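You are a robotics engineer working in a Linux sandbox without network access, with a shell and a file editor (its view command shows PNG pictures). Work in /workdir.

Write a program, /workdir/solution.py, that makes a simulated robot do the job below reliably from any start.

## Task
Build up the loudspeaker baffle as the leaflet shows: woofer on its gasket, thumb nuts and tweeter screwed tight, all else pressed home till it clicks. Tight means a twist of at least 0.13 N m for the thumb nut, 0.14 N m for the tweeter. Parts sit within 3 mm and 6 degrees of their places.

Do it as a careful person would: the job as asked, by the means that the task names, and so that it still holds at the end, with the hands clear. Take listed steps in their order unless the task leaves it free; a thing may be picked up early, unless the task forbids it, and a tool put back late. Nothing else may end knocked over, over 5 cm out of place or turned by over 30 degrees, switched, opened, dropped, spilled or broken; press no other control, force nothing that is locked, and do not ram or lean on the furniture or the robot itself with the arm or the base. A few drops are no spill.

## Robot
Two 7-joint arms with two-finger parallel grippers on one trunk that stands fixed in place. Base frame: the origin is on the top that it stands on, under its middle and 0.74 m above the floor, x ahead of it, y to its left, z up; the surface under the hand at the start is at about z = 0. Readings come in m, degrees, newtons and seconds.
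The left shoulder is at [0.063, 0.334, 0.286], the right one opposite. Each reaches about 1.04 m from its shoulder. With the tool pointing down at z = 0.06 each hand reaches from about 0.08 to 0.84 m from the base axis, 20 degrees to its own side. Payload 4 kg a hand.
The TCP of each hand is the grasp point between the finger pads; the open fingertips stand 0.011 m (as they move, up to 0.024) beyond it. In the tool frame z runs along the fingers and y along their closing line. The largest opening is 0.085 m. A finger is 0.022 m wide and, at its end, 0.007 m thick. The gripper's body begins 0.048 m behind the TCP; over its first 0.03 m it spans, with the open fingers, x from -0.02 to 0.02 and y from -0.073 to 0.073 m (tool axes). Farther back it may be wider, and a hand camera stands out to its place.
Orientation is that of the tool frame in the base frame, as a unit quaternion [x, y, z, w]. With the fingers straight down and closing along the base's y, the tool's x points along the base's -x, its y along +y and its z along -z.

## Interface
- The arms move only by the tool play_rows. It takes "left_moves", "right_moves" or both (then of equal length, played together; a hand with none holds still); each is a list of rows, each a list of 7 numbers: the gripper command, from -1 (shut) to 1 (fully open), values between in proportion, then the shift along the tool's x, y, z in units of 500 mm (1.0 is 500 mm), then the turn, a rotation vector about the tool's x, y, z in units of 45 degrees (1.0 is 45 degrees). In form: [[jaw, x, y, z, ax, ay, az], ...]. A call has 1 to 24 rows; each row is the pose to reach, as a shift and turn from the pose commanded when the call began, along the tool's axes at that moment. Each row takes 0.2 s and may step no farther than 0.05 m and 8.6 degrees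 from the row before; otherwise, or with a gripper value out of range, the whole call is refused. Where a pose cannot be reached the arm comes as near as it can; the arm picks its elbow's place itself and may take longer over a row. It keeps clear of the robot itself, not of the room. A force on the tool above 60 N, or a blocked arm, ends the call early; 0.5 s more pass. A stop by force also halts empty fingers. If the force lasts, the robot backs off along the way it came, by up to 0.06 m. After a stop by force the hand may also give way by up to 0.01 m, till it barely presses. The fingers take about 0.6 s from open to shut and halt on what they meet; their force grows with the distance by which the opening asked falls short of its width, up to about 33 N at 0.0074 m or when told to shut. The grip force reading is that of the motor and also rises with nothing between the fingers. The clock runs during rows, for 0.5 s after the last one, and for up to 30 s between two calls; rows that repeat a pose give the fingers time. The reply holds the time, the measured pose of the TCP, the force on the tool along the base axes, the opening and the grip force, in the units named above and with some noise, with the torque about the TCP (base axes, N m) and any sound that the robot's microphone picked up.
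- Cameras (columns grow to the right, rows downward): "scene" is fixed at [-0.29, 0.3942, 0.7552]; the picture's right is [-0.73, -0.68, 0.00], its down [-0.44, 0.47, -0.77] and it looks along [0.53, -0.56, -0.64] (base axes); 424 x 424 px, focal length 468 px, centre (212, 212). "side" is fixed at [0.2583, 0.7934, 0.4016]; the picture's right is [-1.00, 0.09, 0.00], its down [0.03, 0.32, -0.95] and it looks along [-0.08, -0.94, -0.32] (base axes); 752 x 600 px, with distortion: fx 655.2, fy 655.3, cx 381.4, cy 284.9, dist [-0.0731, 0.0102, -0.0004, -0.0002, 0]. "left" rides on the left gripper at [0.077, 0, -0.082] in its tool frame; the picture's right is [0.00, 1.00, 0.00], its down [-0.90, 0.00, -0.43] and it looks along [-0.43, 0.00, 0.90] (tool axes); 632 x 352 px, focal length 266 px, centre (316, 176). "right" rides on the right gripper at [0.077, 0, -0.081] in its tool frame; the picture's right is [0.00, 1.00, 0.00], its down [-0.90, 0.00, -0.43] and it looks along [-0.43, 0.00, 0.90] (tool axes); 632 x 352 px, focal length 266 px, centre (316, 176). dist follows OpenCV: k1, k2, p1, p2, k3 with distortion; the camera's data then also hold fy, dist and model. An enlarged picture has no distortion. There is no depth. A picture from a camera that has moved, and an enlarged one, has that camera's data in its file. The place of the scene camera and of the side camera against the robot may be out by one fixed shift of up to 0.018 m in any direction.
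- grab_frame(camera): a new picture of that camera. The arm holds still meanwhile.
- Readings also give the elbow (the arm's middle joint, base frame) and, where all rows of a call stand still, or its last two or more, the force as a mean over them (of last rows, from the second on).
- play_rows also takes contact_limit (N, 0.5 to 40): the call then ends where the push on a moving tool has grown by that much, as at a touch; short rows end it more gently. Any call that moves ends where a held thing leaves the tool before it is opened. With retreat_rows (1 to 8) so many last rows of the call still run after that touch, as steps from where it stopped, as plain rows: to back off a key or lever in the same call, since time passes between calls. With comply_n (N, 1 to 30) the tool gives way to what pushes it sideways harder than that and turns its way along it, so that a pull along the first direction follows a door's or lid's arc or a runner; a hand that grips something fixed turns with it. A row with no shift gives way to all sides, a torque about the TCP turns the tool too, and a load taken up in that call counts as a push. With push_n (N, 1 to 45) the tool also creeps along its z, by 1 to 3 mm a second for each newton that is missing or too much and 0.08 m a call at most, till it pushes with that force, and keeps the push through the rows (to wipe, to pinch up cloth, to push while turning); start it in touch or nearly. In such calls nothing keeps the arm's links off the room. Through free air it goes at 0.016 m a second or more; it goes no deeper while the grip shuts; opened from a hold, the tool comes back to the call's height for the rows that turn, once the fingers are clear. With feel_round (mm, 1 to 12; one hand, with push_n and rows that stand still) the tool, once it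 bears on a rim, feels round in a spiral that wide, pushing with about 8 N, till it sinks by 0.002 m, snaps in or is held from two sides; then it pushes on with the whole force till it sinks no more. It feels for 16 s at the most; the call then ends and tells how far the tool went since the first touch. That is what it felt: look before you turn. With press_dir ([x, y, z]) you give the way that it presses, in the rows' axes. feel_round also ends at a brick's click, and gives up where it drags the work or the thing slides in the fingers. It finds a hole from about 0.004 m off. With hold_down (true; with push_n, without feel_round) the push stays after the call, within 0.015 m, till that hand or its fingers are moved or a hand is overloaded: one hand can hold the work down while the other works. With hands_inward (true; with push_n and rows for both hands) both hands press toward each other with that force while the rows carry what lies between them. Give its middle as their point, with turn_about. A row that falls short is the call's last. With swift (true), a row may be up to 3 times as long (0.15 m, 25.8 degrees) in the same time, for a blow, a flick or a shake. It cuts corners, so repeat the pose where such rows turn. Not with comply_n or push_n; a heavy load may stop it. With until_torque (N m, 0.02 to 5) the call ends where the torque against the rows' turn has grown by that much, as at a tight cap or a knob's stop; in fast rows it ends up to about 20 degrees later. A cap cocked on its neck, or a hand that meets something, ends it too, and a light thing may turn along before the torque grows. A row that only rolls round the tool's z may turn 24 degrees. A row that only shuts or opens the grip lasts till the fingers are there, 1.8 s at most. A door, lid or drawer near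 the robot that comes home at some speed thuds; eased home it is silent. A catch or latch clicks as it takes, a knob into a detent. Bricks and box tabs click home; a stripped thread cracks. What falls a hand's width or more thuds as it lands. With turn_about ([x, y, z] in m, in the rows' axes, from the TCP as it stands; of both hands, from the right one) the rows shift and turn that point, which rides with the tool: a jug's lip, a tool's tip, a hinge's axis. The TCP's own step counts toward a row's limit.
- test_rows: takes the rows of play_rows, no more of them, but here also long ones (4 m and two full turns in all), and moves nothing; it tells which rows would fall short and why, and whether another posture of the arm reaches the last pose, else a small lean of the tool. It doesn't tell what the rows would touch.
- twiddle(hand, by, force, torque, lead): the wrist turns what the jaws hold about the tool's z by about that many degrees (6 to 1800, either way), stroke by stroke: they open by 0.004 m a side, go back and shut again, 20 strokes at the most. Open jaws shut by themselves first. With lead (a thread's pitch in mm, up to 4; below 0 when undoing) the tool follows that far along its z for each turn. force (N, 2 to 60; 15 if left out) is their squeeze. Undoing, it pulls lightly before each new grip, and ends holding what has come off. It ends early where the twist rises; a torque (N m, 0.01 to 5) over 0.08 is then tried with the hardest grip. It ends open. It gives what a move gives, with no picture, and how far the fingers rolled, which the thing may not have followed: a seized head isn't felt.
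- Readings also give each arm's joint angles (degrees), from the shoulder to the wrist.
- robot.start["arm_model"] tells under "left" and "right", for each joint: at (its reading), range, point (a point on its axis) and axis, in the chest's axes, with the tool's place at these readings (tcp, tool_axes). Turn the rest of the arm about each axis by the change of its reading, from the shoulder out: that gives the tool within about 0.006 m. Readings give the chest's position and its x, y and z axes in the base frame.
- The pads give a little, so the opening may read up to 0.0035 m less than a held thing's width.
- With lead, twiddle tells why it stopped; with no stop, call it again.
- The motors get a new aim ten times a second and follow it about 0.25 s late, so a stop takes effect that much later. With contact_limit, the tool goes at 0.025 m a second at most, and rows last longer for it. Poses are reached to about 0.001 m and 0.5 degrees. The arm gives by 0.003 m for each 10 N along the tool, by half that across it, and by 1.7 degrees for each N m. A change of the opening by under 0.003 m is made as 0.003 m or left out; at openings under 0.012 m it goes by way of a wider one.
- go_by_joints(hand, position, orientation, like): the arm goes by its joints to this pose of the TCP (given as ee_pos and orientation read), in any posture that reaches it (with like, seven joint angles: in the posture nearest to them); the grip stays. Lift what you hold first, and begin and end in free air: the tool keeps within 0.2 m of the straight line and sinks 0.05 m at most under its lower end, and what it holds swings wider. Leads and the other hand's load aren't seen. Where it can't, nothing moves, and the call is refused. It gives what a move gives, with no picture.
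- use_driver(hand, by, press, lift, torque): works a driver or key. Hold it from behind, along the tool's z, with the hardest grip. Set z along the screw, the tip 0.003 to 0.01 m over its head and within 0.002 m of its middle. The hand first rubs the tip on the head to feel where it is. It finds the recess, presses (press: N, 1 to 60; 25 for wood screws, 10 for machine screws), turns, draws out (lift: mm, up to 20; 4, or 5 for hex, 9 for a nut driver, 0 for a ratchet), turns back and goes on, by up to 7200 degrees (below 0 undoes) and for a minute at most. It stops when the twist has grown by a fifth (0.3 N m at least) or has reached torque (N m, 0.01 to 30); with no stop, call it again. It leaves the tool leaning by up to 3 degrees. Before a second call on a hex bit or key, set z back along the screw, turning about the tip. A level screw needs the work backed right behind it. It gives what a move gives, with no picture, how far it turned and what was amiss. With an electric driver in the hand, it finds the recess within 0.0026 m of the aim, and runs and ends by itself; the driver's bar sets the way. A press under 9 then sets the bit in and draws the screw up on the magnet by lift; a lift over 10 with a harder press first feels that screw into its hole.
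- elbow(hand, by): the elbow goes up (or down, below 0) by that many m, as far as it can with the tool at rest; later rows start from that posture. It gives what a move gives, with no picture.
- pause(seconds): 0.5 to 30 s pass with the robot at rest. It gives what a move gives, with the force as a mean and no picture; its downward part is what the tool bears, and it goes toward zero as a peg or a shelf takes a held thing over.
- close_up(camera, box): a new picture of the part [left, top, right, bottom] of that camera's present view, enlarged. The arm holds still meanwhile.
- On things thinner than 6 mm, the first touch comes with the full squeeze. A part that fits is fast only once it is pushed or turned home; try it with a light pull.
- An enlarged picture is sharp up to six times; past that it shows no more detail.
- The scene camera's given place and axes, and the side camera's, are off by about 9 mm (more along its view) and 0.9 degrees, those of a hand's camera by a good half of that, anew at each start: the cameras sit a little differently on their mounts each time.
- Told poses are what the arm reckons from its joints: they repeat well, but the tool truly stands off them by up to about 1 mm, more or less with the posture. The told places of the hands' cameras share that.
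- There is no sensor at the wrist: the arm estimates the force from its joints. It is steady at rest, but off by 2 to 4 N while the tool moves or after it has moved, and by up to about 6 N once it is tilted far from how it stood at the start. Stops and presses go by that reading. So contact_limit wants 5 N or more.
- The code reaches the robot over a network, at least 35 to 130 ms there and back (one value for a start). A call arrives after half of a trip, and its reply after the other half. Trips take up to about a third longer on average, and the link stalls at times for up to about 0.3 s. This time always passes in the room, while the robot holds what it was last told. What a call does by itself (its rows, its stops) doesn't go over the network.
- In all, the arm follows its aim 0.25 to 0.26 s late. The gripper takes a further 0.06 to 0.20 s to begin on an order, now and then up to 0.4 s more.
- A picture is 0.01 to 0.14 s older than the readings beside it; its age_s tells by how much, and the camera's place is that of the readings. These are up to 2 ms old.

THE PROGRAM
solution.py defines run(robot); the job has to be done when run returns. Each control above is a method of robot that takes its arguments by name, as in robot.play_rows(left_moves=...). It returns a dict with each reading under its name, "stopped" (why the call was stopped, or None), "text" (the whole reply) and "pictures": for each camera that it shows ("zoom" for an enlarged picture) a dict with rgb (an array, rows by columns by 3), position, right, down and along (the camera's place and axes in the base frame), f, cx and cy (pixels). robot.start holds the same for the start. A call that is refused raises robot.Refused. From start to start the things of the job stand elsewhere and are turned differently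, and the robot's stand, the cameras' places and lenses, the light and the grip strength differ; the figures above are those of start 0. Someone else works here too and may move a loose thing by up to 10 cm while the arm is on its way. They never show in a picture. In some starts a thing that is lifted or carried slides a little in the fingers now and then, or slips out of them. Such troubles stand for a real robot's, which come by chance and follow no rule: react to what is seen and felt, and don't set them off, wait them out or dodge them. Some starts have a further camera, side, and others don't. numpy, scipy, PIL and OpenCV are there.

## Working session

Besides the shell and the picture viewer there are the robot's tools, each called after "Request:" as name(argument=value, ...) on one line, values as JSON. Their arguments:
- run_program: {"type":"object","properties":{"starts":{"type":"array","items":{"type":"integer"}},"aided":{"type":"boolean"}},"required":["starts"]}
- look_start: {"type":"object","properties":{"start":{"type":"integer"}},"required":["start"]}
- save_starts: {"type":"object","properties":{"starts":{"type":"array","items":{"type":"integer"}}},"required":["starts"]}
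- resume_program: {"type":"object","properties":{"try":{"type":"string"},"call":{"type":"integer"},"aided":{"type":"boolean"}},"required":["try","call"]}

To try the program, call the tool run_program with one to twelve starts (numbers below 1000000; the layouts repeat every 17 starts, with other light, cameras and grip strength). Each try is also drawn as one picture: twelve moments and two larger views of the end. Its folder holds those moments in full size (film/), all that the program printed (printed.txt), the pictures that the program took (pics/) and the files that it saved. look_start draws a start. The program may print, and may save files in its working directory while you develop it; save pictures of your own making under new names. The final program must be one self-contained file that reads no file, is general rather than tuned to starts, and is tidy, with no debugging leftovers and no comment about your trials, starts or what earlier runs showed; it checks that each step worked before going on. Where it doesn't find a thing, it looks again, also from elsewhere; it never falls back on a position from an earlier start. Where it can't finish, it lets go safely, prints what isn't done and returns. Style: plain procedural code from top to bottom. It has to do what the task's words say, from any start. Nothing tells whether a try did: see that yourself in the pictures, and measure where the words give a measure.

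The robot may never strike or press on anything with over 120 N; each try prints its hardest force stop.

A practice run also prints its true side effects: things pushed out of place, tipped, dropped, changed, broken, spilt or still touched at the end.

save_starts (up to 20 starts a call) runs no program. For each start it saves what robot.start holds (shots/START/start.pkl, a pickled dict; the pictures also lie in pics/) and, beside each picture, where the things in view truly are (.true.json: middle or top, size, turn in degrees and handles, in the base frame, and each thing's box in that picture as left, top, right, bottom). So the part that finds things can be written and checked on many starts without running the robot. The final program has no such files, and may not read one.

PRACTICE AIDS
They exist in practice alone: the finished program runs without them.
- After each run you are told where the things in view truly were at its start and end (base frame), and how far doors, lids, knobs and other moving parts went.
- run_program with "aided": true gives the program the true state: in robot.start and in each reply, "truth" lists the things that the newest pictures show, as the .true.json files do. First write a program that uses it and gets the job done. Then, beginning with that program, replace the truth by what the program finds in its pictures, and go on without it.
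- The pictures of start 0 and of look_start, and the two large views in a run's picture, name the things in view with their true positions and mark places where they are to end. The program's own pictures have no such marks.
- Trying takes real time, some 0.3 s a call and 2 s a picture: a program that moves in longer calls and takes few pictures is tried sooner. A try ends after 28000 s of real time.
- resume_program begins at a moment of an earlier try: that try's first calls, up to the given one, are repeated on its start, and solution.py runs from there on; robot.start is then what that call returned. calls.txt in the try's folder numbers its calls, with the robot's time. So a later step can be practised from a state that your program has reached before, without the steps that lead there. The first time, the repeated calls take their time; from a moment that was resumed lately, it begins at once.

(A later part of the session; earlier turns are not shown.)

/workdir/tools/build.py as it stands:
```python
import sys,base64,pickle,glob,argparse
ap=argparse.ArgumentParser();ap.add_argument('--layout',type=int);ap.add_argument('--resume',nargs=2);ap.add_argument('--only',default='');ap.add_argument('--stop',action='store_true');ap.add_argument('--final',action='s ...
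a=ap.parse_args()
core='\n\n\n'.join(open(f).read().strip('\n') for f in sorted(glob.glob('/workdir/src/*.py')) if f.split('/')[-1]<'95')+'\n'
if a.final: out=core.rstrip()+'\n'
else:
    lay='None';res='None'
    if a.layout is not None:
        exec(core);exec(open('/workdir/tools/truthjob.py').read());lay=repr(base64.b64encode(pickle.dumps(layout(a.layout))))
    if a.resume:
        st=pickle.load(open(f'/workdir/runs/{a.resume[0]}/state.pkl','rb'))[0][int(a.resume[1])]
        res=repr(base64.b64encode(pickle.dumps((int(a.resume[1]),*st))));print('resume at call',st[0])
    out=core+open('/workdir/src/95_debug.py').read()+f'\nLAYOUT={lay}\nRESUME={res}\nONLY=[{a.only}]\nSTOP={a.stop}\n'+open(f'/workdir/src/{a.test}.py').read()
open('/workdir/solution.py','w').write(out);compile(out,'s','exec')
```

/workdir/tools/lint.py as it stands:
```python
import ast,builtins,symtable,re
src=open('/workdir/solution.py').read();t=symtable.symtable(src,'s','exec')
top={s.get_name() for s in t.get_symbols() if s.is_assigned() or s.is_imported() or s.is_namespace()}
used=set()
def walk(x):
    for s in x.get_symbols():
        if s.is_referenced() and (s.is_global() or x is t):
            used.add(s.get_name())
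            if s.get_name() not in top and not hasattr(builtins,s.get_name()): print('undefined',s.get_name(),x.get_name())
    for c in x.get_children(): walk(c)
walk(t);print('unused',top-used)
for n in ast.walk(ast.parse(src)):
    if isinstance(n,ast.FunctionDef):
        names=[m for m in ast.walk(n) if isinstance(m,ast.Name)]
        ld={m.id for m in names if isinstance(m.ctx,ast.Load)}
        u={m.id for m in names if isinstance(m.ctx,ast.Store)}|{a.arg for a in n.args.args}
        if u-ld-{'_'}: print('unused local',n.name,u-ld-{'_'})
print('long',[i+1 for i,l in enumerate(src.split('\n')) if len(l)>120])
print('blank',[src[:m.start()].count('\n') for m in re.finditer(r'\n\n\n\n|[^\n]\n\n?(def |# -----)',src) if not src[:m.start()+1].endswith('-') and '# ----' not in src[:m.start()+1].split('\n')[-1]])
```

```bash
cd /workdir; python tools/build.py --final; python tools/lint.py; wc solution.py; sed -n 1,480p solution.py
```

```text
unused {'run', 'FINGER_EDGES'}
long []
blank []
 2004 13159 97360 solution.py
"""Build up the loudspeaker baffle as its leaflet shows.

Every thing is known by its shape and is found by fitting that shape to the edges in the hands' pictures.
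Each part is taken, lined up over its place by sight, felt in, and then screwed tight or pressed till it clicks.
All that is known of the robot and the room is kept in one dict, the job.
"""
import re
from contextlib import suppress
from itertools import islice

import cv2
import numpy as np
from scipy.spatial.transform import Rotation

MM = 0.001
X, Y, Z = np.eye(3)


# ---------------------------------------------------------------- poses (4 x 4 matrices)

def pose(position=(0, 0, 0), turn=None):
    """A pose from a position and a rotation matrix."""
    out = np.eye(4)
    out[:3, 3] = position
    if turn is not None:
        out[:3, :3] = turn
    return out


def shift(x, y, z):
    return pose((x, y, z))


def spin(axis, degrees):
    return pose(turn=Rotation.from_rotvec(np.radians(degrees) * np.asarray(axis, float)).as_matrix())


def inverse(T):
    return np.linalg.inv(T)


def apply(T, points):
    return np.asarray(points) @ T[:3, :3].T + T[:3, 3]


def unit(v):
    v = np.asarray(v, float)
    return v / np.maximum(np.linalg.norm(v, axis=-1, keepdims=True), 1e-12)


def axes(z, x):
    """The rotation whose z is given and whose x is nearest to the given x."""
    z = unit(z)
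    x = unit(x - z * np.dot(x, z))
    return np.column_stack([x, np.cross(z, x), z])


def nudge(step):
    """A pose from a shift (m) and a rotation vector (radians)."""
    return pose(step[:3], cv2.Rodrigues(np.asarray(step[3:], float))[0])


def difference(A, B):
    """The shift and rotation vector that lead from A to B, in A's axes."""
    D = inverse(A) @ B
    return np.concatenate([D[:3, 3], Rotation.from_matrix(D[:3, :3]).as_rotvec()])


def apart(A, B):
    """Distance (m) and angle (degrees) between two poses."""
    d = difference(A, B)
    return np.linalg.norm(d[:3]), np.degrees(np.linalg.norm(d[3:]))


def heading(v):
    return np.degrees(np.arctan2(v[1], v[0]))


def wrap(degrees, period=360):
    return (degrees + period / 2) % period - period / 2


def grid(*spans):
    """All combinations of values from -reach to reach, for spans given as (reach, step)."""
    values = [np.arange(-round(reach / step), round(reach / step) + 1) * step for reach, step in spans]
    return np.stack(np.meshgrid(*values, indexing="ij"), -1).reshape(-1, len(spans))


# ---------------------------------------------------------------- the parts (given in mm, z up as assembled)

def box(x0, x1, y0, y1, z0, z1):
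    return "box", np.array([x0 + x1, y0 + y1, z0 + z1]) * MM / 2, np.array([x1 - x0, y1 - y0, z1 - z0]) * MM / 2


def drum(radius, z0, z1, x=0, y=0):
    return "drum", np.array([x, y, (z0 + z1) / 2]) * MM, np.array([radius, radius, (z1 - z0) / 2]) * MM


def ring(radius, z, x=0, y=0):
    return np.array([x, y, z]) * MM, radius * MM


def line(a, b):
    return np.array(a) * MM, np.array(b) * MM


def loop(*corners):
    return [line(a, b) for a, b in zip(corners, corners[1:] + corners[:1])]


def at(x, y, z):
    return shift(x * MM, y * MM, z * MM)


def hold(width, half, low, high, frame=np.eye(4), fenced=False):
    """Where the pads may lie: they close along the frame's y, on a face from -half to half and from low to high.

    On a fenced face they may not reach beyond low.
    """
    x, z = np.meshgrid(np.linspace(-half, half, 5), np.linspace(low, high, 15))
    return dict(frame=frame, width=width * MM, face=np.column_stack([x.ravel(), z.ravel()]) * MM,
                fences=[(np.eye(4), low * MM)] if fenced else [])


UPRIGHT, ON_SIDE, UPSIDE_DOWN = np.eye(4), spin(X, 90), spin(X, 180)
GREY = [(-1.5, 0.25), (0.05, 0.3), (-0.19, -0.02)]


def leaded(length, thickness, height, tint):
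    middle, half = at(0, 0, height / 2), thickness / 2 - 0.5
    return dict(tint=tint, solids=[box(-length / 2, length / 2, -thickness / 2, thickness / 2, 0, height),
                                   drum(0.8, -8, 0, -7.5), drum(0.8, -8, 0, 7.5)], rounding=0.8 * MM,
                holds=[hold(length, half, 0, height, spin(Z, 90))],
                spares=[hold(length, half, 0, height / 2, middle @ spin(Z, 90) @ spin(Y, a), True) for a in (0, 180)]
                + [hold(height, half, 9, length / 2, middle @ spin(Z, 90) @ spin(X, a), True) for a in (90, -90)],
                turn=180, leans=range(-60, 61, 5), floor=0, entry=8 * MM, seat=0, top=height * MM,
                rests=[ON_SIDE], falls=[spin(Y, 90), UPSIDE_DOWN, UPRIGHT])


def coil(radius):
    return dict(tint=GREY, solids=[drum(radius, 0, 2), drum(radius, 18, 20)], bulk=[drum(radius - 1.5, 2, 18)],
                rings=[ring(3.25, 20)], holds=[hold(2 * radius, 2, 0, 20)],
                turn=15, leans=range(-45, 46, 15), floor=1.5 * MM, entry=13.5 * MM, seat=1.5 * MM, top=20 * MM,
                rests=[UPRIGHT], falls=[ON_SIDE])


FOOTPRINTS = [(1.65, 13.55, 5), (-17.5, 16.05, 6.5), (20.8, 20.05, 4.6)]
EARS = [(x, y) for x in (-47.4, 47.4) for y in (-47.4, 47.4)]

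# solids have edges that a picture shows; bulk only hides things and is in the way; rings and lines are further edges.
# tint: its colour.  sure: the share of its outline that a picture has to show, where that is more than usual.
# holds: where it is taken.  spares: further holds, only to lay it elsewhere, closing up to cant degrees off level.
# turn: the part is the same after so many degrees.  leans: how the tool may lean against its z when fitting it.
# floor: how low the fingertips may reach on it.  top, span: where they press on it, and how far apart.
# entry: how far over its place it first meets what takes it.  seat: how far over it it stands till it is made fast.
# pitch: its thread, in mm.  nip: the last turn of the fingers once it is down, in degrees.
# rests: how it lies on a bench, the handiest way first.  falls: how else it may lie after a fall.
# stops: how else it may be laid down, to turn it over in two goes.
KINDS = {
    "mat": dict(
        solids=[box(-114, 36, -323, -273, 0, 17)], turn=360, rests=[UPRIGHT],
        lines=loop((166, 353, 0), (166, -353, 0), (-166, -353, 0), (-166, 353, 0))),
    "leaflet": dict(
        solids=[], body=[box(-2, 200, -214, 214, 0, 312)], turn=360, rests=[spin(Y, 30)],
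        lines=loop((0, 210, 7), (0, -210, 7), (0, -210, 304), (0, 210, 304))
        + loop((0, -64, 17.5), (0, -186.3, 17.5), (0, -186.3, 85.6), (0, -64, 85.6))
        + loop((0, 74.7, 90.3), (0, -41.3, 69), (0, -23.8, 18), (0, 92, 38.8))
        + [line((0, 200, z), (0, -200, z)) for z in (14, 101.3, 188.4)]
        + [line((0, y, 101), (0, y, 275)) for y in (-200.5, -100.5, 0, 100.5, 200.5)]),
    "baffle": dict(
        tint=[(-0.5, 1), (0.1, 0.7), (-0.9, -0.1)],
        solids=[box(-160, 160, -90, 90, 0, 18), drum(4, 18, 28, 136, 72), drum(2.7, 18, 28, 136, -72),
                *(drum(2.5, 18, 35, x - 80, y) for x, y in EARS)],
        rings=[ring(44.6, 18, -80), ring(19.2, 18, 30), ring(15.1, 18, 30, 64), ring(15.1, 18, 30, -64)],
        turn=360, rests=[UPRIGHT]),
    "stand": dict(solids=[box(-67, 67, -8, 8, 0, 8), box(-8, 8, -67, 67, 0, 8)], turn=90, rests=[UPRIGHT]),
    "gasket": dict(
        tint=[(-0.7, 0.1), (0.26, 0.6), (-0.4, -0.1)],
        solids=[], bulk=[], rings=[ring(63, 3), ring(47, 3)], body=[drum(63, 0, 3)],
        holds=[hold(16, 8, 0, 3, at(0, 55, 0)), hold(16, 8, 0, 3, at(0, 55, 0) @ spin(Z, 180))],
        turn=15, leans=[0], floor=-1 * MM, entry=17 * MM, seat=0, sure=0.6, rests=[UPRIGHT]),
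    "woofer": dict(
        tint=GREY,
        solids=[drum(60, 0, 3), drum(28, 36, 50.5), *(drum(9, 0, 3, x, y) for x, y in EARS)],
        bulk=[drum(40, 3, 11), drum(32, 11, 21), drum(24, 21, 36), drum(26.5, 50, 52)],
        rings=[ring(26.5, 52), ring(47, 3), *(ring(3, 3, x, y) for x, y in EARS)],
        holds=[hold(56, 2, 36, 50, spin(Z, a)) for a in (0, 30, 60)],
        turn=90, leans=[0], floor=32 * MM, entry=14 * MM, seat=0, rests=[UPRIGHT]),
    "nut": dict(
        tint=[(-1, 1.3), (-0.05, 0.7), (-2.5, -0.4)],
        solids=[drum(8.3, 0.4, 13)], rings=[ring(7.5, 14), ring(2.7, 14), ring(2.7, 0)], bulk=[drum(7.5, 0, 14)],
        holds=[hold(16.5, 1.5, 1, 13)], turn=15, leans=range(-45, 46, 15), floor=5 * MM, entry=11 * MM, seat=4.7 * MM,
        top=14 * MM, pitch=0.8, nip=40, rests=[UPRIGHT], falls=[ON_SIDE, UPSIDE_DOWN], stops=[ON_SIDE]),
    "tweeter": dict(
        tint=GREY,
        solids=[drum(18.4, 0, 12), drum(25.6, 12, 28), drum(16.2, 28, 36)],
        holds=[hold(51.5, 2, 12, 28)], turn=15, leans=range(-45, 46, 15), floor=15 * MM, entry=12 * MM, seat=4.5 * MM,
        top=36 * MM, pitch=2.3, nip=4, rests=[UPRIGHT], falls=[ON_SIDE, UPSIDE_DOWN], stops=[ON_SIDE]),
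    "board": dict(
        tint=[(-0.7, 0.4), (-0.8, -0.08), (-0.6, -0.15)],
        solids=[box(-28, 28, -80, 80, 0, 12), drum(3, 12, 25.5, -3, 52), drum(3, 12, 25.5, -3, -50.7)],
        rings=[ring(4.5, 12, 18, 72), ring(3.16, 12, 18, -72),
               *(ring(2.3, 12, x, y) for x in (-7.5, 7.5) for y, _, _ in FOOTPRINTS)],
        printed=[edge for y, a, b in FOOTPRINTS for a, b in ((a, b), (a - 1, b - 1))
                 for edge in loop((a, y + b, 12), (a, y - b, 12), (-a, y - b, 12), (-a, y + b, 12))],
        holds=[hold(56, 11, 0, 12, spin(Z, a)) for a in (90, -90)],
        spares=[hold(6, 1, 14, 25, at(-3, y, 0) @ spin(Z, a), True) for y in (52, -50.7) for a in (0, 180)],
        turn=360, leans=range(-30, 31, 15), floor=3 * MM, entry=10 * MM, seat=1.5 * MM, top=12 * MM, sure=0.65,
        rests=[UPRIGHT]),
    "treble capacitor": leaded(27, 10, 20, [(0.1, 0.9), (0.15, 0.5), (-2.5, -0.5)]),
    "bass capacitor": leaded(32, 13, 25, [(-1.3, 0.3), (0.6, 2), (-0.4, 0.05)]),
    "resistor": leaded(40, 9, 16, [(0.35, 1.4), (0.02, 0.24), (-0.19, 0)]),
    "large coil": coil(19),
    "small coil": coil(14.5),
    "tube": dict(
        tint=GREY,
        solids=[drum(15, 0, 80), drum(18, 12, 15)], rings=[ring(13, 0), ring(13, 80)],
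        holds=[hold(30, 2, 48, 76)], cant=16,
        spares=[hold(30, 2, 18, 44, fenced=True), hold(80, 10, -12, 12, at(0, 0, 40) @ ON_SIDE)],
        turn=15, leans=range(-60, 61, 15), floor=40 * MM, entry=12 * MM, seat=1.5 * MM, top=80 * MM, span=21 * MM,
        rests=[UPRIGHT, spin(Y, 92.7)], falls=[UPSIDE_DOWN]),
}

# The leaflet's steps: the part, what takes it, its place there, and how it is made fast.
STEPS = [
    ("gasket", "baffle", at(-80, 0, 18), "lay"),
    ("woofer", "baffle", at(-80, 0, 21), "lay"),
    *(("nut", "baffle", at(x - 80, y, 24), "screw") for x, y in (EARS[0], EARS[3], EARS[1], EARS[2])),
    ("tweeter", "baffle", at(30, 0, 6), "screw"),
    ("board", "baffle", at(118, 0, 18), "press"),
    ("treble capacitor", "board", at(0, 1.65, 12), "plug"),
    ("resistor", "board", at(0, 20.8, 12), "plug"),
    ("bass capacitor", "board", at(0, -17.5, 12), "plug"),
    ("large coil", "board", at(-3, -50.7, 12), "press"),
    ("small coil", "board", at(-3, 52, 12), "press"),
    ("tube", "baffle", at(30, 64, 6), "press"),
    ("tube", "baffle", at(30, -64, 6), "press"),
]

TWIST = 0.2  # N m, well over what counts as tight
PATIENCE = 900  # s, after which a step is given up

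# What must not be touched, with some air round it: the robot's own posts (base frame), the room (the mat's frame).
POSTS = [drum(62, 0, 340, 60, 330), drum(62, 0, 340, 60, -330), drum(54, 0, 90), box(-120, 88, -33, 33, 78, 120),
         box(-150, 10, -25, 25, 100, 600)]
FURNITURE = [box(420, 500, -900, 900, 0, 900), box(335, 500, -900, 900, 385, 1200),
             box(-175, 122, -560, -394, 0, 28), drum(29, 0, 136, 85, -424), box(-75, 38, -450, -406, 0, 80),
             drum(12, 0, 45, -130, -428), box(-140, 125, -560, -464, 0, 136), box(-200, 200, -900, -540, 0, 140),
             box(165, 420, -900, -475, 0, 300), box(-170, 170, 480, 900, 0, 70), box(165, 420, 480, 900, 0, 300)]


def masses(kind):
    """The solids of a kind of part that hide what lies behind them."""
    return kind["solids"] + kind.get("bulk", [])


def body(kind):
    """The solids of a kind of part that a hand has to keep clear of."""
    return kind.get("body") or masses(kind)


def skin(solids, step=6 * MM):
    """Points spread over the solids' sides."""
    points = []
    for shape, middle, half in solids:
        x, y, z = (np.linspace(-h, h, int(2 * h / step) + 2) for h in half)
        if shape == "drum":
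            rim = ring_points(np.zeros(3), half[0], step)[0]
        else:
            rim = np.array([(a, b, 0) for a in x for b in y if abs(a) == half[0] or abs(b) == half[1]])
        points += [middle + rim + height * Z for height in z]
    return np.concatenate(points)


def resting(kind, rest):
    """The part's pose when it lies in that way with its middle over the origin."""
    points = apply(rest, skin(body(kind)))
    middle = (points.min(0) + points.max(0)) / 2
    return shift(-middle[0], -middle[1], -points[:, 2].min()) @ rest


def spins_freely(kind, T):
    """Whether the part looks the same however it is turned about the vertical."""
    return kind["turn"] < 90 and abs(T[2, 2]) > 0.99


def yaws(kind, T, step):
    """The turns about the vertical, in such steps, at which a part that lies as at T looks different."""
    return [0] if spins_freely(kind, T) else np.arange(0, kind["turn"] if abs(T[2, 2]) > 0.99 else 360, step)


# ---------------------------------------------------------------- fitting shapes to edges in a picture

def project(view, points):
    """Pixels (counted so that a pixel's middle is whole) of points given in the base frame."""
    p = (points - view["pose"][:3, 3]) @ view["pose"][:3, :3]
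    return view["f"] * p[..., :2] / np.maximum(p[..., 2:], 0.01) + view["centre"]


def on_level(view, pixels, z):
    """The points at height z that these pixels show."""
    rays = np.concatenate([(np.asarray(pixels, float) - view["centre"]) / view["f"],
                           np.ones(np.shape(pixels)[:-1] + (1,))], -1) @ view["pose"][:3, :3].T
    eye = view["pose"][:3, 3]
    return eye + rays * (z - eye[2]) / np.minimum(rays[..., 2:], -0.05)


def in_picture(view, pixels, border=2):
    rows, columns = view["rgb"].shape[:2]
    return ((pixels >= border) & (pixels < np.array([columns, rows]) - 1 - border)).all(-1)


def hidden(solids, points, eye, shrink=0.35 * MM):
    """Which points one of the solids hides from the eye (all in the solids' frame)."""
    rays = eye - points
    rays = np.where(np.abs(rays) < 1e-9, 1e-9, rays)
    out = np.zeros(len(points), bool)
    for kind, middle, half in solids:
        start, half = points - middle, np.maximum(half - shrink, 0.1 * MM)
        a, b = (-half - start) / rays, (half - start) / rays
        enter, leave = np.minimum(a, b), np.maximum(a, b)
        if kind == "drum":
            qa = (rays[:, :2] ** 2).sum(1)
            qb = (rays[:, :2] * start[:, :2]).sum(1)
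            room = qb ** 2 - qa * ((start[:, :2] ** 2).sum(1) - half[0] ** 2)
            root = np.where(room > 0, np.sqrt(np.abs(room)), -1.0)
            enter[:, 0] = enter[:, 1] = (-qb - root) / qa
            leave[:, 0] = leave[:, 1] = (-qb + root) / qa
        out |= np.maximum(enter.max(1), 0) < np.minimum(leave.min(1), 1)
    return out


def line_points(a, b, step):
    n = max(int(np.linalg.norm(b - a) / step), 1)
    t = (np.arange(n)[:, None] + 1) / (n + 1)
    return a + t * (b - a), np.tile(unit(b - a), (n, 1))


def ring_points(middle, radius, step):
    a = np.linspace(0, 2 * np.pi, 4 * int(np.pi * radius / step / 2 + 1), endpoint=False)
    out = np.column_stack([np.cos(a), np.sin(a), 0 * a])
    return middle + radius * out, np.cross(Z, out)


def outline(shape, eye, step):
    """Points on the edges of a shape that the eye sees, with the edges' directions (shape's frame)."""
    found = [ring_points(m, r, step) for m, r in shape.get("rings", [])]
    found += [line_points(a, b, step) for a, b in shape.get("lines", [])]
    for kind, middle, half in shape["solids"]:
        if kind == "drum":
            found += [ring_points(middle + s * half[2] * Z, half[0], step) for s in (-1, 1)]
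            toward = (eye - middle) * (1, 1, 0)
            cosine = half[0] / max(np.linalg.norm(toward), 1e-6)
            for s in (-1, 1) if cosine < 0.8 else ():
                side = half[0] * (cosine * unit(toward) + s * np.sqrt(1 - cosine ** 2) * np.cross(Z, unit(toward)))
                found.append(line_points(middle + side - half[2] * Z, middle + side + half[2] * Z, step))
        elif kind == "box":
            rounding = shape.get("rounding", 0)
            for along, a, b in ((X, Y, Z), (Y, Z, X), (Z, X, Y)):
                for a, b in ((a, b), (-a, b), (a, -b), (-a, -b)):
                    edge = middle + (a + b) * (half - rounding)
                    seen = [np.dot(eye - edge, n) > 0 for n in (a, b)]
                    if any(seen):
                        out = unit(a + b) if all(seen) else unit(np.cross(along, eye - edge))
                        edge = edge + rounding * out * np.sign(np.dot(out, a + b))
                        found.append(line_points(edge - along * half, edge + along * half, step))
    points, directions = (np.concatenate(v) for v in zip(*found))
    keep = ~hidden(masses(shape), points, eye)
    return points[keep], directions[keep]


def visible_edges(view, shape, T, screens=(), spacing=5):
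    """The outline of a shape at T as far as the picture shows it; screens are (solids, pose) in front of it."""
    eye = view["pose"][:3, 3]
    step = spacing * np.linalg.norm(T[:3, 3] - eye) / view["f"]
    points, directions = outline(shape, apply(inverse(T), eye), step)
    world = apply(T, points)
    keep = in_picture(view, project(view, world))
    for solids, S in [*screens, *view["screens"]]:
        back = inverse(S)
        keep &= ~hidden(solids, apply(back, world), apply(back, eye), -0.5 * MM)
    return points[keep], directions[keep]


def pixels_and_normals(view, T, points, directions):
    pixels = project(view, apply(T, points))
    along = unit(project(view, apply(T, points + 1e-4 * directions)) - pixels)
    return pixels, along[:, ::-1] * (1, -1)


def edge_field(view, blur):
    """Per pixel the direction of the edge (angle doubled), of length near 1 where an edge is clear."""
    blur = round(blur, 1)
    if blur not in view["fields"]:
        soft = cv2.GaussianBlur(np.sqrt(view["rgb"] + 20), (0, 0), blur)
        gx, gy = (cv2.Sobel(soft, cv2.CV_32F, a, 1 - a, scale=blur / 8) for a in (1, 0))
        xx, yy, xy = (gx * gx).sum(2), (gy * gy).sum(2), (gx * gy).sum(2)
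        floor = 4 * np.median((xx + yy)[::4, ::4]) + 0.012
        view["fields"][blur] = np.dstack([xx - yy, 2 * xy]) / (xx + yy + floor)[..., None]
    return view["fields"][blur]


def edge_scores(view, poses, points, directions, blur):
    """For each of many poses, how well the picture's edges follow the outline (-1 to 1)."""
    field = edge_field(view, blur)
    turns, places = poses[:, :3, :3].transpose(0, 2, 1), poses[:, None, :3, 3]
    pixels = project(view, points @ turns + places)
    along = unit(project(view, (points + 1e-4 * directions) @ turns + places) - pixels)
    inside = in_picture(view, pixels, 0)
    at = np.where(inside[..., None], np.rint(pixels), 0).astype(int)
    g = field[at[..., 1], at[..., 0]]
    fit = g[..., 0] * (along[..., 1] ** 2 - along[..., 0] ** 2) - 2 * g[..., 1] * along[..., 0] * along[..., 1]
    return (fit * inside).mean(1)


def nearest_edges(view, pixels, normals, reach):
    """Along each normal, the offset of the best edge within reach (pixels) and how clear it is (0 to 1)."""
    offsets = np.arange(-np.ceil(reach) - 4, np.ceil(reach) + 4.1, 0.5)
    strip = 0
    for side in (-1.5, -0.5, 0.5, 1.5):
        at = (pixels + side * normals[:, ::-1] * (1, -1))[:, None] + offsets[:, None] * normals[:, None]
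        strip = strip + cv2.remap(view["rgb"], at.astype(np.float32), None, cv2.INTER_LINEAR,
                                  borderMode=cv2.BORDER_REPLICATE) / 4
    t = np.arange(-6, 7)
    slope = t * np.exp(-t ** 2 / 8.0)
    strength = np.linalg.norm(cv2.filter2D(strip, -1, (slope / slope[7:].sum())[None]), axis=2)
    clear = strength ** 2 / (strength ** 2 + 10.0 ** 2)
    peak = (strength >= np.roll(strength, 1, 1)) & (strength > np.roll(strength, -1, 1))
    merit = peak * (np.abs(offsets) <= reach) * clear * strength ** 0.3 * np.exp(-(offsets / reach) ** 2)
    best = np.clip(merit.argmax(1), 1, len(offsets) - 2)
    rows = np.arange(len(pixels))
    a, b, c = (strength[rows, best + k] for k in (-1, 0, 1))
    exact = offsets[best] + 0.5 * np.clip(0.5 * (c - a) / np.maximum(2 * b - a - c, 1e-6), -1, 1)
    return exact, np.where(merit[rows, best] > 0, clear[rows, best], 0)


def refine(view, shape, T, frame, freedom, screens=(), reaches=(6, 4, 3, 2.5, 2, 2)):
    """Move the shape onto the picture's edges.

    freedom tells how far it may be off along (m) and about (radians) the axes of frame.
    Returns its pose and the share of its outline that lies on edges.
    """
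    free = np.flatnonzero(freedom)
    basis = np.eye(6)[free] * np.asarray(freedom)[free, None]
    local, total, share = inverse(frame) @ T, np.zeros(len(free)), 0.0
    for reach in reaches:
        points, directions = visible_edges(view, shape, T, screens)
        if len(points) < 12:
            return T, 0.0
        pixels, normals = pixels_and_normals(view, T, points, directions)
        offsets, clear = nearest_edges(view, pixels, normals, reach)
        moved = [project(view, apply(frame @ nudge((total + 0.01 * e) @ basis) @ local, points))
                 for e in np.eye(len(free))]
        J = np.column_stack([100 * ((m - pixels) * normals).sum(1) for m in moved])
        step = np.zeros(len(free))
        for _ in range(4):
            weight = clear / (1 + ((offsets - J @ step) / (0.3 * reach)) ** 2) ** 2 / 9
            step = np.linalg.solve(J.T * weight @ J + np.eye(len(free)), J.T * weight @ offsets - total)
        total += step
        T = frame @ nudge(total @ basis) @ local
        share = np.mean((clear > 0.4) & (np.abs(offsets - J @ step) < 1.5))
    return T, share


# ---------------------------------------------------------------- where an arm can go

SHOULDERS = {"left": np.array([0.06, 0.33, 0.2857]), "right": np.array([0.06, -0.33, 0.2857])}
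UPPER_ARM, FOREARM, WRIST = 0.4208, 0.3144, 0.3095
WIDEST = 85.3 * MM
ROOM = 12 * MM  # kept round a hand on its way
DOWN = spin(X, 180)


def fingertip(opening):
    """How far the fingertips stand beyond the TCP: they come forward as the jaws close."""
    return np.sqrt((57.5 * MM) ** 2 - (37 * MM - (WIDEST - opening) / 2) ** 2) - 33 * MM


def pads(opening):
    """The fingers as solids in the tool's frame."""
```

```bash
cd /workdir; sed -n 480,1000p solution.py
```

```text
    """The fingers as solids in the tool's frame."""
    y, z = opening / MM / 2, fingertip(opening) / MM
    return [solid for s in (-1, 1) for solid in (box(-11, 11, *sorted((s * y, s * (y + 7.5))), z - 38, z),
                                                 box(-14, 14, *sorted((s * (y + 2), s * (y + 16))), z - 60, z - 25))]


def hand_solids(opening):
    """The whole hand, with some air round it, as solids in the tool's frame."""
    return pads(opening) + [box(-62, 106, -80, 80, -165, -45), drum(58, -340, -165)]


def hand_balls(opening):
    """The hand as balls (x, y, z, radius) in the tool's frame."""
    y, z = opening / MM / 2, fingertip(opening) / MM
    half = [(x, y + 3.5, z - back, 3.5) for x in (-7.5, -2.5, 2.5, 7.5) for back in (3.5, 9, 15, 21, 28, 35)]
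    half += [(x, y + out, z, 0) for x in (-11, 11) for out in (0, 7)]
    half += [(x, y + out, z - back, 6) for x in (-8, 8) for out, back in ((7, 31), (12, 38), (18, 44), (24, 51))]
    half += [(x, t * (y + 25) + (1 - t) * 62, z - 88 + 37 * t, 12) for x in (-5, 5) for t in (0, 0.4, 0.75)]
    half += [(x, t * (y + 7) + (1 - t) * 13, -70 + t * (z + 25), 8) for x in (-13, 13) for t in (0.1, 0.5, 0.9)]
    half += [(0, 15, -72, 24), (-45, 10, -84, 16), (-45, 10, -100, 16), (66, 26, -138, 23), (86, 6, -82, 17)]
    whole = half + [(x, -y, z, r) for x, y, z, r in half]
    whole += [(60, 0, -96, 18), (88, 0, -97, 18), (66, 0, -138, 23), (0, 0, -310, 55)]
    whole += [(0, 0, z, 44) for z in (-108, -135, -165, -200, -235, -270)]
    return np.array(whole) * MM


def load_balls(kind, T):
    """A part as balls, with T its pose in the tool's frame."""
    points = apply(T, skin(body(kind), 12 * MM))
    return np.column_stack([points, np.full(len(points), 1 * MM)])


def named(job, name):
    return [t for t in job["things"] if t["name"] == name]


def obstacles(job, but=None):
    """All that is in a hand's way, as (solids, pose)."""
    found = [(POSTS, np.eye(4))] + [(FURNITURE, mat["pose"]) for mat in named(job, "mat")]
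    return found + [(body(KINDS[t["name"]]), t["pose"]) for t in job["things"] if t is not but]


def clearance(bodies, tools, balls, enough=30 * MM):
    """For each tool pose, the least gap between its balls and the bench or the bodies."""
    points = (balls[:, :3] @ tools[:, :3, :3].transpose(0, 2, 1) + tools[:, None, :3, 3]).reshape(-1, 3)
    radii = np.tile(balls[:, 3], len(tools))
    gaps, lowest = np.minimum(points[:, 2] - radii, enough), points[:, 2] - radii - enough
    for solids, T in bodies:
        for shape, middle, half in solids:
            centre, reach = apply(T, middle), np.abs(T[:3, :3]) @ half
            near = np.flatnonzero(lowest < centre[2] + reach[2])
            for k in (1, 0):
                near = near[np.abs(points[near, k] - centre[k]) < reach[k] + radii[near] + enough]
            out = np.abs((points[near] - centre) @ T[:3, :3])
            if shape == "drum":
                out[:, 0], out[:, 1] = np.hypot(out[:, 0], out[:, 1]), -1
            out -= half
            gap = np.linalg.norm(np.maximum(out, 0), axis=1) + np.minimum(out.max(1), 0)
            gaps[near] = np.minimum(gaps[near], gap - radii[near])
    return gaps.reshape(len(tools), -1).min(1)


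def about(axis, angles):
    return Rotation.from_rotvec(np.outer(angles, axis))


def stances(hand, tools):
    """Tool poses in terms that suit the arm: the wrist's distance and bearing from the shoulder, the TCP's height,
    the tool's lean (two numbers) and its roll, which is 0 with the camera on the far side (m and radians)."""
    wrist = tools[:, :3, 3] - WRIST * tools[:, :3, 2] - SHOULDERS[hand]
    bearing = np.arctan2(wrist[:, 1], wrist[:, 0])
    local = (about(Z, -bearing) * Rotation.from_matrix(tools[:, :3, :3])).as_matrix()
    lean = unit(np.cross(-Z, local[:, :, 2])) * np.arccos(np.clip(-local[:, 2:, 2], -1, 1))
    camera = Rotation.from_rotvec(-lean).apply(local[:, :, 0])
    return np.column_stack([np.hypot(wrist[:, 0], wrist[:, 1]), bearing, tools[:, 2, 3], lean[:, :2],
                            np.arctan2(camera[:, 1], camera[:, 0])])


def tools_at(hand, stance):
    """The inverse of stances."""
    distance, bearing, height, lean_x, lean_y, roll = stance.T
    turns = about(Z, bearing) * Rotation.from_rotvec(np.column_stack([lean_x, lean_y, 0 * roll])) * about(Z, roll)
    tools = np.tile(np.eye(4), (len(stance), 1, 1))
    tools[:, :3, :3] = turns.as_matrix() @ DOWN[:3, :3]
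    tools[:, :3, 3] = SHOULDERS[hand] + about(Z, bearing).apply(X) * distance[:, None] + WRIST * tools[:, :3, 2]
    tools[:, 2, 3] = height
    return tools


def joint_angles(hand, tools):
    """The joint angles (degrees) for each tool pose, with the elbow straight up."""
    wrist = tools[:, :3, 3] - WRIST * tools[:, :3, 2] - SHOULDERS[hand]
    bearing, out = np.arctan2(wrist[:, 1], wrist[:, 0]), np.hypot(wrist[:, 0], wrist[:, 1])
    bend = np.arccos(np.clip(((wrist ** 2).sum(1) - UPPER_ARM ** 2 - FOREARM ** 2) / (2 * UPPER_ARM * FOREARM), -1, 1))
    pitch = np.arctan2(out, wrist[:, 2]) - np.arctan2(FOREARM * np.sin(bend), UPPER_ARM + FOREARM * np.cos(bend))
    rest = (about(Z, bearing) * about(Y, pitch + bend)).inv().as_matrix() @ tools[:, :3, :3] * (-1, -1, 1)
    sign = np.where(rest[:, 0, 2] < 0, -1, 1)
    side = 1 if hand == "left" else -1
    return np.degrees(np.column_stack([
        -side * bearing, pitch, 0 * bend, bend,
        side * np.arctan2(sign * rest[:, 1, 2], sign * rest[:, 0, 2]),
        sign * np.arccos(np.clip(rest[:, 2, 2], -1, 1)),
        side * np.arctan2(sign * rest[:, 2, 1], -sign * rest[:, 2, 0])]))


def toward_limits(hand, tools):
    """For each tool pose, how near the arm is to each of its limits: 0 when far from it, 1 at it."""
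    joints, stance = np.abs(joint_angles(hand, tools)), stances(hand, tools)
    return np.maximum([(joints[:, 3] - 130) / 13, (45 - joints[:, 3]) / 25, (joints[:, 5] - 95) / 18,
                       (joints[:, 0] - 110) / 50, (np.degrees(np.abs(stance[:, 5])) - 100) / 65,
                       (0.17 - stance[:, 0]) / 0.02], 0)


def strain(hand, tools):
    """How awkward each tool pose is for the arm: 0 when easy, infinite when out of reach."""
    shares = toward_limits(hand, tools)
    return np.where((shares > 1).any(0), np.inf, 2 * (shares ** 2).sum(0))


def between(hand, a, b):
    """Tool poses from one stance to another, in small steps."""
    count = int(max(np.abs(b - a) / (0.008, 0.015, 0.008, 0.02, 0.02, 0.06))) + 2
    return tools_at(hand, np.linspace(a, b, count))


def ways_out(hand, tool, bodies, balls):
    """Short clear moves from the pose to one with free air over it, the shortest first."""
    need = min(clearance(bodies, tool[None], balls)[0], ROOM) - 1 * MM
    for step in sorted(grid((0.12, 0.04), (0.12, 0.04)), key=np.linalg.norm):
        aside = shift(*step, 0.1 * np.linalg.norm(step)) @ tool
        a, b, c = stances(hand, np.array([tool, aside, shift(0, 0, max(0.22 - aside[2, 3], 0)) @ aside]))
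        leg, upward = between(hand, a, b), between(hand, b, c)
        if strain(hand, upward).max() < np.inf and clearance(bodies, np.vstack([leg, upward]), balls).min() > need:
            yield leg


def route(hand, start, goal, bodies, balls):
    """The lowest way up, across and down from start to goal that keeps clear: its three legs, or None."""
    ends = np.array([start, goal])
    a, b = stances(hand, ends)
    gaps, limit = clearance(bodies, ends, balls), max(toward_limits(hand, ends).max(), 1) + 0.1
    for height in np.arange(min(a[2], b[2]), 0.42, 0.015):
        up, over = a.copy(), b.copy()
        up[2], over[2] = max(a[2], height), max(b[2], height)
        legs = [between(hand, a, up), between(hand, up, over), between(hand, over, b)]
        gone = np.linalg.norm(legs[1][:, None, :3, 3] - ends[:, :3, 3], axis=2)
        needs = [gaps[0], (gaps + 0.15 * gone).min(1), gaps[1]]
        if toward_limits(hand, np.vstack(legs)).max() < limit and all(
                (clearance(bodies, legs[k], balls) > np.minimum(needs[k], ROOM) - 1 * MM).all() for k in (1, 0, 2)):
            return legs
    return None


def way_up(hand, tool, bodies, balls):
    """The legs of a clear way to a high pose near the shoulder, from which the hand can swing past the whole room."""
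    for leg in islice(ways_out(hand, tool, bodies, balls), 10):
        drawn_in = tools_at(hand, stances(hand, leg[-1:]) * (0, 1, 0, 0, 0, 1) + (0.36, 0, 0.3, 0, 0, 0))[0]
        legs = route(hand, leg[-1], drawn_in, bodies, balls)
        if legs:
            return [leg, *legs]
    return None


def roundabout(hand, start, goal, bodies, balls):
    """The legs of a clear way that first gets out into free air at both ends, or None."""
    first, last = (next(ways_out(hand, T, bodies, balls), None) for T in (start, goal))
    if first is None or last is None:
        return None
    across = route(hand, first[-1], last[-1], bodies, balls)
    if across:
        return [first, *across, last[::-1]]
    up, down = (way_up(hand, T, bodies, balls) for T in (start, goal))
    across = up and down and route(hand, up[-1][-1], down[-1][-1], bodies, balls)
    return across and [*up, *across, *(leg[::-1] for leg in down[::-1])]


# ---------------------------------------------------------------- moving a hand

def require(condition, what):
    """Break off the present attempt unless the condition holds."""
    if not condition:
        raise RuntimeError(what)


def trust(job, condition, what):
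    """Like require, for a condition that fails if the room is not as it was last seen."""
    job["unsure"] |= not condition
    require(condition, what)


def command(job, control, **arguments):
    reply = getattr(job["robot"], control)(**arguments)
    if "left_ee_pos" in reply:
        job["reading"] = reply
        for sound in re.findall("snap|click|pop", reply["text"].partition("heard:")[2]):
            job["clicked"] = sound != "pop"
    return reply


def tool_pose(job, hand):
    return pose(job["reading"][hand + "_ee_pos"], Rotation.from_quat(job["reading"][hand + "_orientation"]).as_matrix())


def opening(job, hand):
    return job["reading"][hand + "_gripper_width"]


def in_time(job):
    return job["reading"]["time_s"] < job["begun"] + PATIENCE


def whole_hand(job, hand):
    return hand_solids(opening(job, hand)), tool_pose(job, hand)


def raised(T, height):
    return shift(0, 0, height) @ T


def rows_from(job, hand, tools):
    """The rows that lead from the pose last asked of the hand through these poses."""
    rows, turn = [], np.zeros(3)
    for T in tools:
        d = difference(job["aim"][hand], T)
        turn = min((d[3:], d[3:] - 2 * np.pi * unit(d[3:])), key=lambda v: np.linalg.norm(v - turn))
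        rows.append([job["jaw"][hand], *(d[:3] / 0.5).tolist(), *(np.degrees(turn) / 45).tolist()])
    return {hand + "_moves": rows}


def play(job, hand, tools, **options):
    """Take the tool through these poses, one a row; the last reply.

    The joints move in small jumps, so the pose asked is a better base for the next rows than the pose read,
    as long as the two agree.
    """
    for first in range(0, len(tools), 20):
        some = tools[first:first + 20]
        reply = command(job, "play_rows", **rows_from(job, hand, some), **options)
        error = difference(some[-1], tool_pose(job, hand))
        astray = reply["stopped"] or "push_n" in options or np.linalg.norm(error[:3]) > 1.3 * MM
        job["aim"][hand] = some[-1] @ nudge(error if astray else 0.3 * error)
        if reply["stopped"]:
            break
    return reply


def paced(tools, stride):
    """Rows along a finely stepped way, slower at its ends."""
    steps = np.array([apart(a, b) for a, b in zip(tools, tools[1:])])
    effort = np.concatenate([[0], np.cumsum(np.maximum(steps[:, 0] / stride, steps[:, 1] / 8) + 1e-9)])
    count = int(effort[-1]) + 2
    marks = np.interp(np.arange(1, count + 1), [0, 1, count - 1, count], [0, 0.5, count - 1.5, count - 1])
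    places = np.interp(marks / (count - 1) * effort[-1], effort, np.arange(len(tools)))
    firsts = np.minimum(places.astype(int), len(tools) - 2)
    return [tools[k] @ nudge((p - k) * difference(tools[k], tools[k + 1])) for k, p in zip(firsts, places)]


def straight(job, hand, goal, stride=0.03, rest=0, **options):
    """Move the tool along a straight line, and keep it there for some rows."""
    return play(job, hand, paced([job["aim"][hand], goal], stride) + [goal] * rest, **options)


def check_way(job, reply):
    """A move through free air has to end with nothing lost and nothing touched."""
    require("left the tool" not in (reply["stopped"] or ""), "the part slipped out of the fingers")
    trust(job, not reply["stopped"], "the hand met something")


def settle(job, hand, goal, within=0.8 * MM):
    """Bring the tool as exactly to a nearby pose as its joints allow."""
    for _ in range(4):
        check_way(job, straight(job, hand, goal, rest=1, contact_limit=12))
        if near(tool_pose(job, hand), goal, within, 0.5):
            break
    require(near(tool_pose(job, hand), goal, 2.5 * MM, 2), "the hand fell short")


def near(A, B, distance, degrees):
    return np.all(np.less(apart(A, B), (distance, degrees)))


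def set_jaws(job, hand, width):
    job["jaw"][hand] = float(np.clip(2 * width / WIDEST - 1, -1, 1))
    return play(job, hand, [job["aim"][hand]])


def sample(tools, count):
    return [tools[round(k)] for k in np.linspace(0, len(tools) - 1, min(len(tools), count))]


def reachable(job, hand, tools):
    """Whether the arm says that it can follow these poses from where it stands."""
    try:
        return "every row is in reach" in command(job, "test_rows", **rows_from(job, hand, sample(tools, 24)))["text"]
    except job["robot"].Refused:
        return False


def way_to(job, hand, start, goal, load=None, width=WIDEST, beside=None):
    """Rows that lead clear of everything from start to goal, or None.

    load is what the hand carries; beside is the other hand, unless that is taken to be parked.
    """
    balls = hand_balls(width)
    if load:
        balls = np.concatenate([balls, load_balls(KINDS[load["thing"]["name"]], load["held"])])
    bodies = obstacles(job, load and load["thing"]) + [beside or (hand_solids(WIDEST), parking(other(hand)))]
    legs = route(hand, start, goal, bodies, balls) or roundabout(hand, start, goal, bodies, balls)
    if not legs:
        return None
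    legs = [leg for leg in legs if not near(leg[0], leg[-1], 1 * MM, 0.5)]
    return [T for leg in legs for T in paced(leg, 0.035 if load else 0.045)] + [goal]


def travel(job, hand, goal, load=None):
    """Go to a pose in free air."""
    tools = way_to(job, hand, job["aim"][hand], goal, load, opening(job, hand), whole_hand(job, other(hand)))
    require(tools and reachable(job, hand, tools), "no way leads there")
    check_way(job, play(job, hand, tools))
    if not near(tool_pose(job, hand), goal, 3 * MM, 2):
        settle(job, hand, goal)


def parking(hand):
    side = 1 if hand == "left" else -1
    return tools_at(hand, np.array([[0.36, 0.6 * side, 0.3, 0, 0, 0]]))[0]


def straighten(job, hand, goal):
    """Go by the joints to a high pose, so that the arm ends with its elbow up and its wrist unwound."""
    command(job, "go_by_joints", hand=hand, position=goal[:3, 3].tolist(),
            orientation=Rotation.from_matrix(goal[:3, :3]).as_quat().tolist(),
            like=joint_angles(hand, goal[None])[0].tolist())
    job["aim"][hand] = tool_pose(job, hand)


def unwind(job, hand, tool):
    """Roll the hand back to a pose that it has had, the way that unwinds the wrist, and put its elbow up again."""
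    wound = job["reading"][hand + "_joint angles"][6] * np.sign(SHOULDERS[hand][1])
    angle = wrap(wound + heading((inverse(job["aim"][hand]) @ tool)[:2, 0])) - wound
    play(job, hand, [job["aim"][hand] @ spin(Z, a) for a in np.linspace(0, angle, int(abs(angle) / 20) + 2)])
    if abs(job["reading"][hand + "_joint angles"][2]) > 25:
        command(job, "elbow", hand=hand, by=0.3)
        job["aim"][hand] = tool_pose(job, hand)


def park(job, hand):
    """Take an empty hand out of the way."""
    if apart(tool_pose(job, hand), parking(hand))[0] > 0.02:
        travel(job, hand, parking(hand))
    if abs(job["reading"][hand + "_joint angles"][2]) > 25:
        straighten(job, hand, parking(hand))


def park_both(job):
    """Take both hands out of the way, as far as they can go; one may be hemmed in till the other has gone."""
    for hand in ("left", "right", "left"):
        with suppress(RuntimeError, job["robot"].Refused):
            park(job, hand)


def other(hand):
    return "right" if hand == "left" else "left"


# ---------------------------------------------------------------- choosing how to take and bring a part

BACK = 45 * MM
STEEPEST = 61


def grip_on(place, lean, supports):
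    """The tool's pose in a hold's frame that lays the pads on most of its face, or None.

    The fingertips stay over the supports, given as (the hold's frame, the height to stay over).
    """
    turn = spin(Y, 180 + lean)
    across, along = turn[[0, 2], 0], turn[[0, 2], 2]
    middle = place["face"].mean(0)
    tips = middle + np.mgrid[-24:24.1:0.5, -24:24.1:0.5].reshape(2, -1).T * MM
    for frame, level in supports + place["fences"]:
        up = frame[2, [0, 2]]
        lowest = tips @ up - 11 * MM * abs(across @ up) - 14 * MM * max(along @ up, 0)
        tips = tips[lowest + frame[2, 3] > level - 1e-6]
    offsets = place["face"] - tips[:, None]
    inside = np.minimum(11 * MM - np.abs(offsets @ across), 18 * MM - np.abs(offsets @ along + 18 * MM))
    cover = np.clip(inside / (3 * MM), 0, 1).mean(1)
    if not len(tips) or cover.max() < 0.03:
        return None, 0
    best = np.argmax(cover - 2 * np.linalg.norm(tips - 8 * MM * along - middle, axis=1))
    return shift(tips[best, 0], 0, tips[best, 1]) @ turn @ shift(0, 0, -fingertip(place["width"])), cover[best]


def ease(hand, tools, width, bodies):
    """For each pose in which the fingers are to shut or open: its cost, the opening and the shift that leads away."""
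    best = np.full(len(tools), np.inf), np.zeros(len(tools)), np.zeros((len(tools), 3))
    upward = np.tile(BACK * Z, (len(tools), 1))
    for extra, spare, away in ((0, 16, upward), (1, 8, upward), (2, 10, -BACK * tools[:, :3, 2]), (3, 5, upward)):
        gap = min(width + spare * MM, WIDEST)
        line_out = np.repeat(tools[None], 4, 0)
        line_out[:, :, :3, 3] += np.array([0.08, 0.35, 0.7, 1])[:, None, None] * away
        cost = extra + np.maximum(strain(hand, tools), strain(hand, line_out[-1]))
        some = np.flatnonzero(cost < best[0])
        if not len(some):
            continue
        room = clearance(bodies, line_out[:, some].reshape(-1, 4, 4), hand_balls(gap)).reshape(4, -1).min(0)
        room = np.minimum(room, clearance(bodies, line_out[-1, some], hand_balls(WIDEST)))
        free = np.minimum(*(clearance(bodies, tools[some], hand_balls(w)) for w in (gap, width))) > -1.1 * MM
        cost[some] += np.where(free & (room > 0.5 * MM), 12 * np.exp(-np.maximum(room, 0) / (1.5 * MM)), np.inf)
        better = some[cost[some] < best[0][some]]
        best[0][better], best[1][better], best[2][better] = cost[better], gap, away[better]
    return best


def upright_ways(kind, poses, frame, lean, cant):
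    """Of the poses and their look-alike turns, those in which the leaning tool comes from above and closes level."""
    turned = np.array([T @ spin(Z, angle) for T in poses for angle in range(0, 360, kind["turn"])])
    tools = turned @ frame @ spin(Y, 180 + lean)
    good = (np.abs(tools[:, 2, 1]) < np.sin(np.radians(cant))) & (-tools[:, 2, 2] > np.cos(np.radians(STEEPEST)))
    return turned[good], np.flatnonzero(good) // (360 // kind["turn"])


def transfers(job, thing, sources, targets, final, extras=None, spare=False):
    """Ways to take the thing from one of the source poses to one of the target poses, the easiest first."""
    kind, bodies, plans = KINDS[thing["name"]], obstacles(job, thing), []
    cant = kind.get("cant", 5) if spare else 5
    level = inverse(thing["ground"])
    for place in kind["holds"] + (kind.get("spares", []) if spare else []):
        for lean in kind["leans"] if final else range(-180, 180, 15):
            starts, source = upright_ways(kind, level @ sources, place["frame"], lean, cant)
            ends, target = upright_ways(kind, targets, place["frame"], lean, cant)
            if not len(starts) or not len(ends):
                continue
            lowest = kind["floor"] if kind["floor"] < 0 else 1.2 * MM
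            supports = [(starts[0] @ place["frame"], lowest),
                        (ends[0] @ place["frame"], ends[0][2, 3] + kind["floor"] if final else lowest + 0.3 * MM)]
            grip, cover = grip_on(place, lean, supports)
            if grip is None:
                continue
            grip, starts = place["frame"] @ grip, thing["ground"] @ starts
            tilts = [np.degrees(np.arccos(np.clip(-(T @ grip)[:, 2, 2], -1, 1))) for T in (starts, ends)]
            for hand in SHOULDERS:
                taking = ease(hand, starts @ grip, place["width"], bodies)
                if np.isinf(taking[0]).all():
                    continue
                leaving = ease(hand, ends @ grip, place["width"], bodies)
                eyes = unit((ends @ grip @ MOUNT)[:, :3, 3] - ends[:, :3, 3])
                leaving[0][:] += 1.5 * final / np.maximum(eyes[:, 2], 0.1)
                rolls = [stances(hand, T @ grip)[:, 5] for T in (starts, ends)]
                cost = taking[0][:, None] + leaving[0] + 0.3 * np.abs(rolls[0][:, None] - rolls[1])
                cost += (tilts[0][:, None] ** 2 + tilts[1] ** 2) / 40 ** 2 - 2 * cover
                cost += 0 if extras is None else extras[target]
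                for number in set(source):
                    mine = np.where((source == number)[:, None], cost, np.inf)
                    for i, j in zip(*np.unravel_index(np.argsort(mine, None)[:12:4], cost.shape)):
                        if np.isfinite(mine[i, j]):
                            plans.append(dict(
                                cost=cost[i, j], hand=hand, grip=grip, width=place["width"], final=final,
                                source=number, start=starts[i], end=ends[j],
                                taking=(taking[1][i], taking[2][i]), leaving=(leaving[1][j], leaving[2][j])))
    return sorted(plans, key=lambda plan: plan["cost"])


def free_spots(job, thing, count=5):
    """Places on the mat, near the thing, with room all round."""
    places = apply(named(job, "mat")[0]["pose"], np.mgrid[-0.19:0.13:0.02, -0.31:0.32:0.02, 0:1].reshape(3, -1).T)
    radius = np.linalg.norm(np.ptp(skin(body(KINDS[thing["name"]])), axis=0)) / 2
    heights = np.array([pose(p) for p in places])
    flat = [(solids, shift(0, 0, 0.5) @ T) for solids, T in obstacles(job, thing)]
    room = clearance(flat, shift(0, 0, 0.5) @ heights, np.array([[0, 0, 0.005, radius]]), 0.05)
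    cost = np.where(room > 5 * MM, 0.1 * np.linalg.norm(places - thing["pose"][:3, 3], axis=1) - room, np.inf)
    spots = []
    while len(spots) < count and np.isfinite(cost.min()):
        spots.append(places[cost.argmin()])
        cost[np.linalg.norm(places - spots[-1], axis=1) < 0.07] = np.inf
    return spots


def detours(job, thing, goal):
    """Ways to lay the thing on a free spot so that it can be taken better from there."""
    kind, plans = KINDS[thing["name"]], []
    for rank, rest in enumerate(kind["rests"] + kind.get("stops", [])):
        stops = [pose(spot) @ spin(Z, yaw) @ resting(kind, rest)
                 for spot in free_spots(job, thing) for yaw in yaws(kind, rest, 30)]
        onward = np.full(len(stops), 30.0 + 10 * rank)
        for plan in transfers(job, dict(thing, ground=np.eye(4)), stops, [goal], True) if stops else ():
            onward[plan["source"]] = min(onward[plan["source"]], plan["cost"])
        for spare in (False, True) if stops else ():
            if not any(plan["cost"] < 20 for plan in plans):
                plans += transfers(job, thing, [thing["pose"]], stops, False, onward + 4 + 3 * spare, spare)
    return plans


def plans_for(job, thing, goal):
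    """Ways to go on with the thing, straight to its goal or by way of a free spot, the easiest first."""
    plans = transfers(job, thing, [thing["pose"]], [goal], True)
    if not plans or plans[0]["cost"] > 10:
        plans += detours(job, thing, goal)
    return sorted(plans, key=lambda plan: plan["cost"])


# ---------------------------------------------------------------- looking with the hands' cameras

MOUNT = pose((0.077, 0, -0.0817), axes((-0.4308, 0, 0.9025), Y))
FINGER_EDGES = np.array([
    ((-11, 42.9, -24), (-11, 42.9, 5)), ((-5, 42.9, 11), (6, 42.9, 11)), ((11, 49.6, -12), (11, 49.6, 5)),
    ((11, 44.5, -24), (11, 44.5, 3)), ((9.5, 44, 9.1), (9.5, 49.5, 9.1)), ((11, 44.5, -26.6), (11, 49.5, -26.6))])
OPEN_FINGERS = dict(solids=[], lines=[line(*edge) for side in (-1, 1) for edge in FINGER_EDGES * (1, side, 1)])


def picture(job, hand, frame=None):
    """A picture of the hand's camera, or of a part [left, top, right, bottom] of it."""
    if frame is None:
        shot = command(job, "grab_frame", camera=hand)["pictures"][hand]
    else:
        shot = command(job, "close_up", camera=hand, box=[int(v) for v in frame])["pictures"]["zoom"]
    tool = tool_pose(job, hand)
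    return dict(pose=tool @ job["mount"][hand], f=shot["f"], centre=np.array([shot["cx"], shot["cy"]]) - 0.5,
                rgb=np.asarray(shot["rgb"], np.float32), fields={},
                screens=[(pads(opening(job, hand)), tool), whole_hand(job, other(hand))])
```

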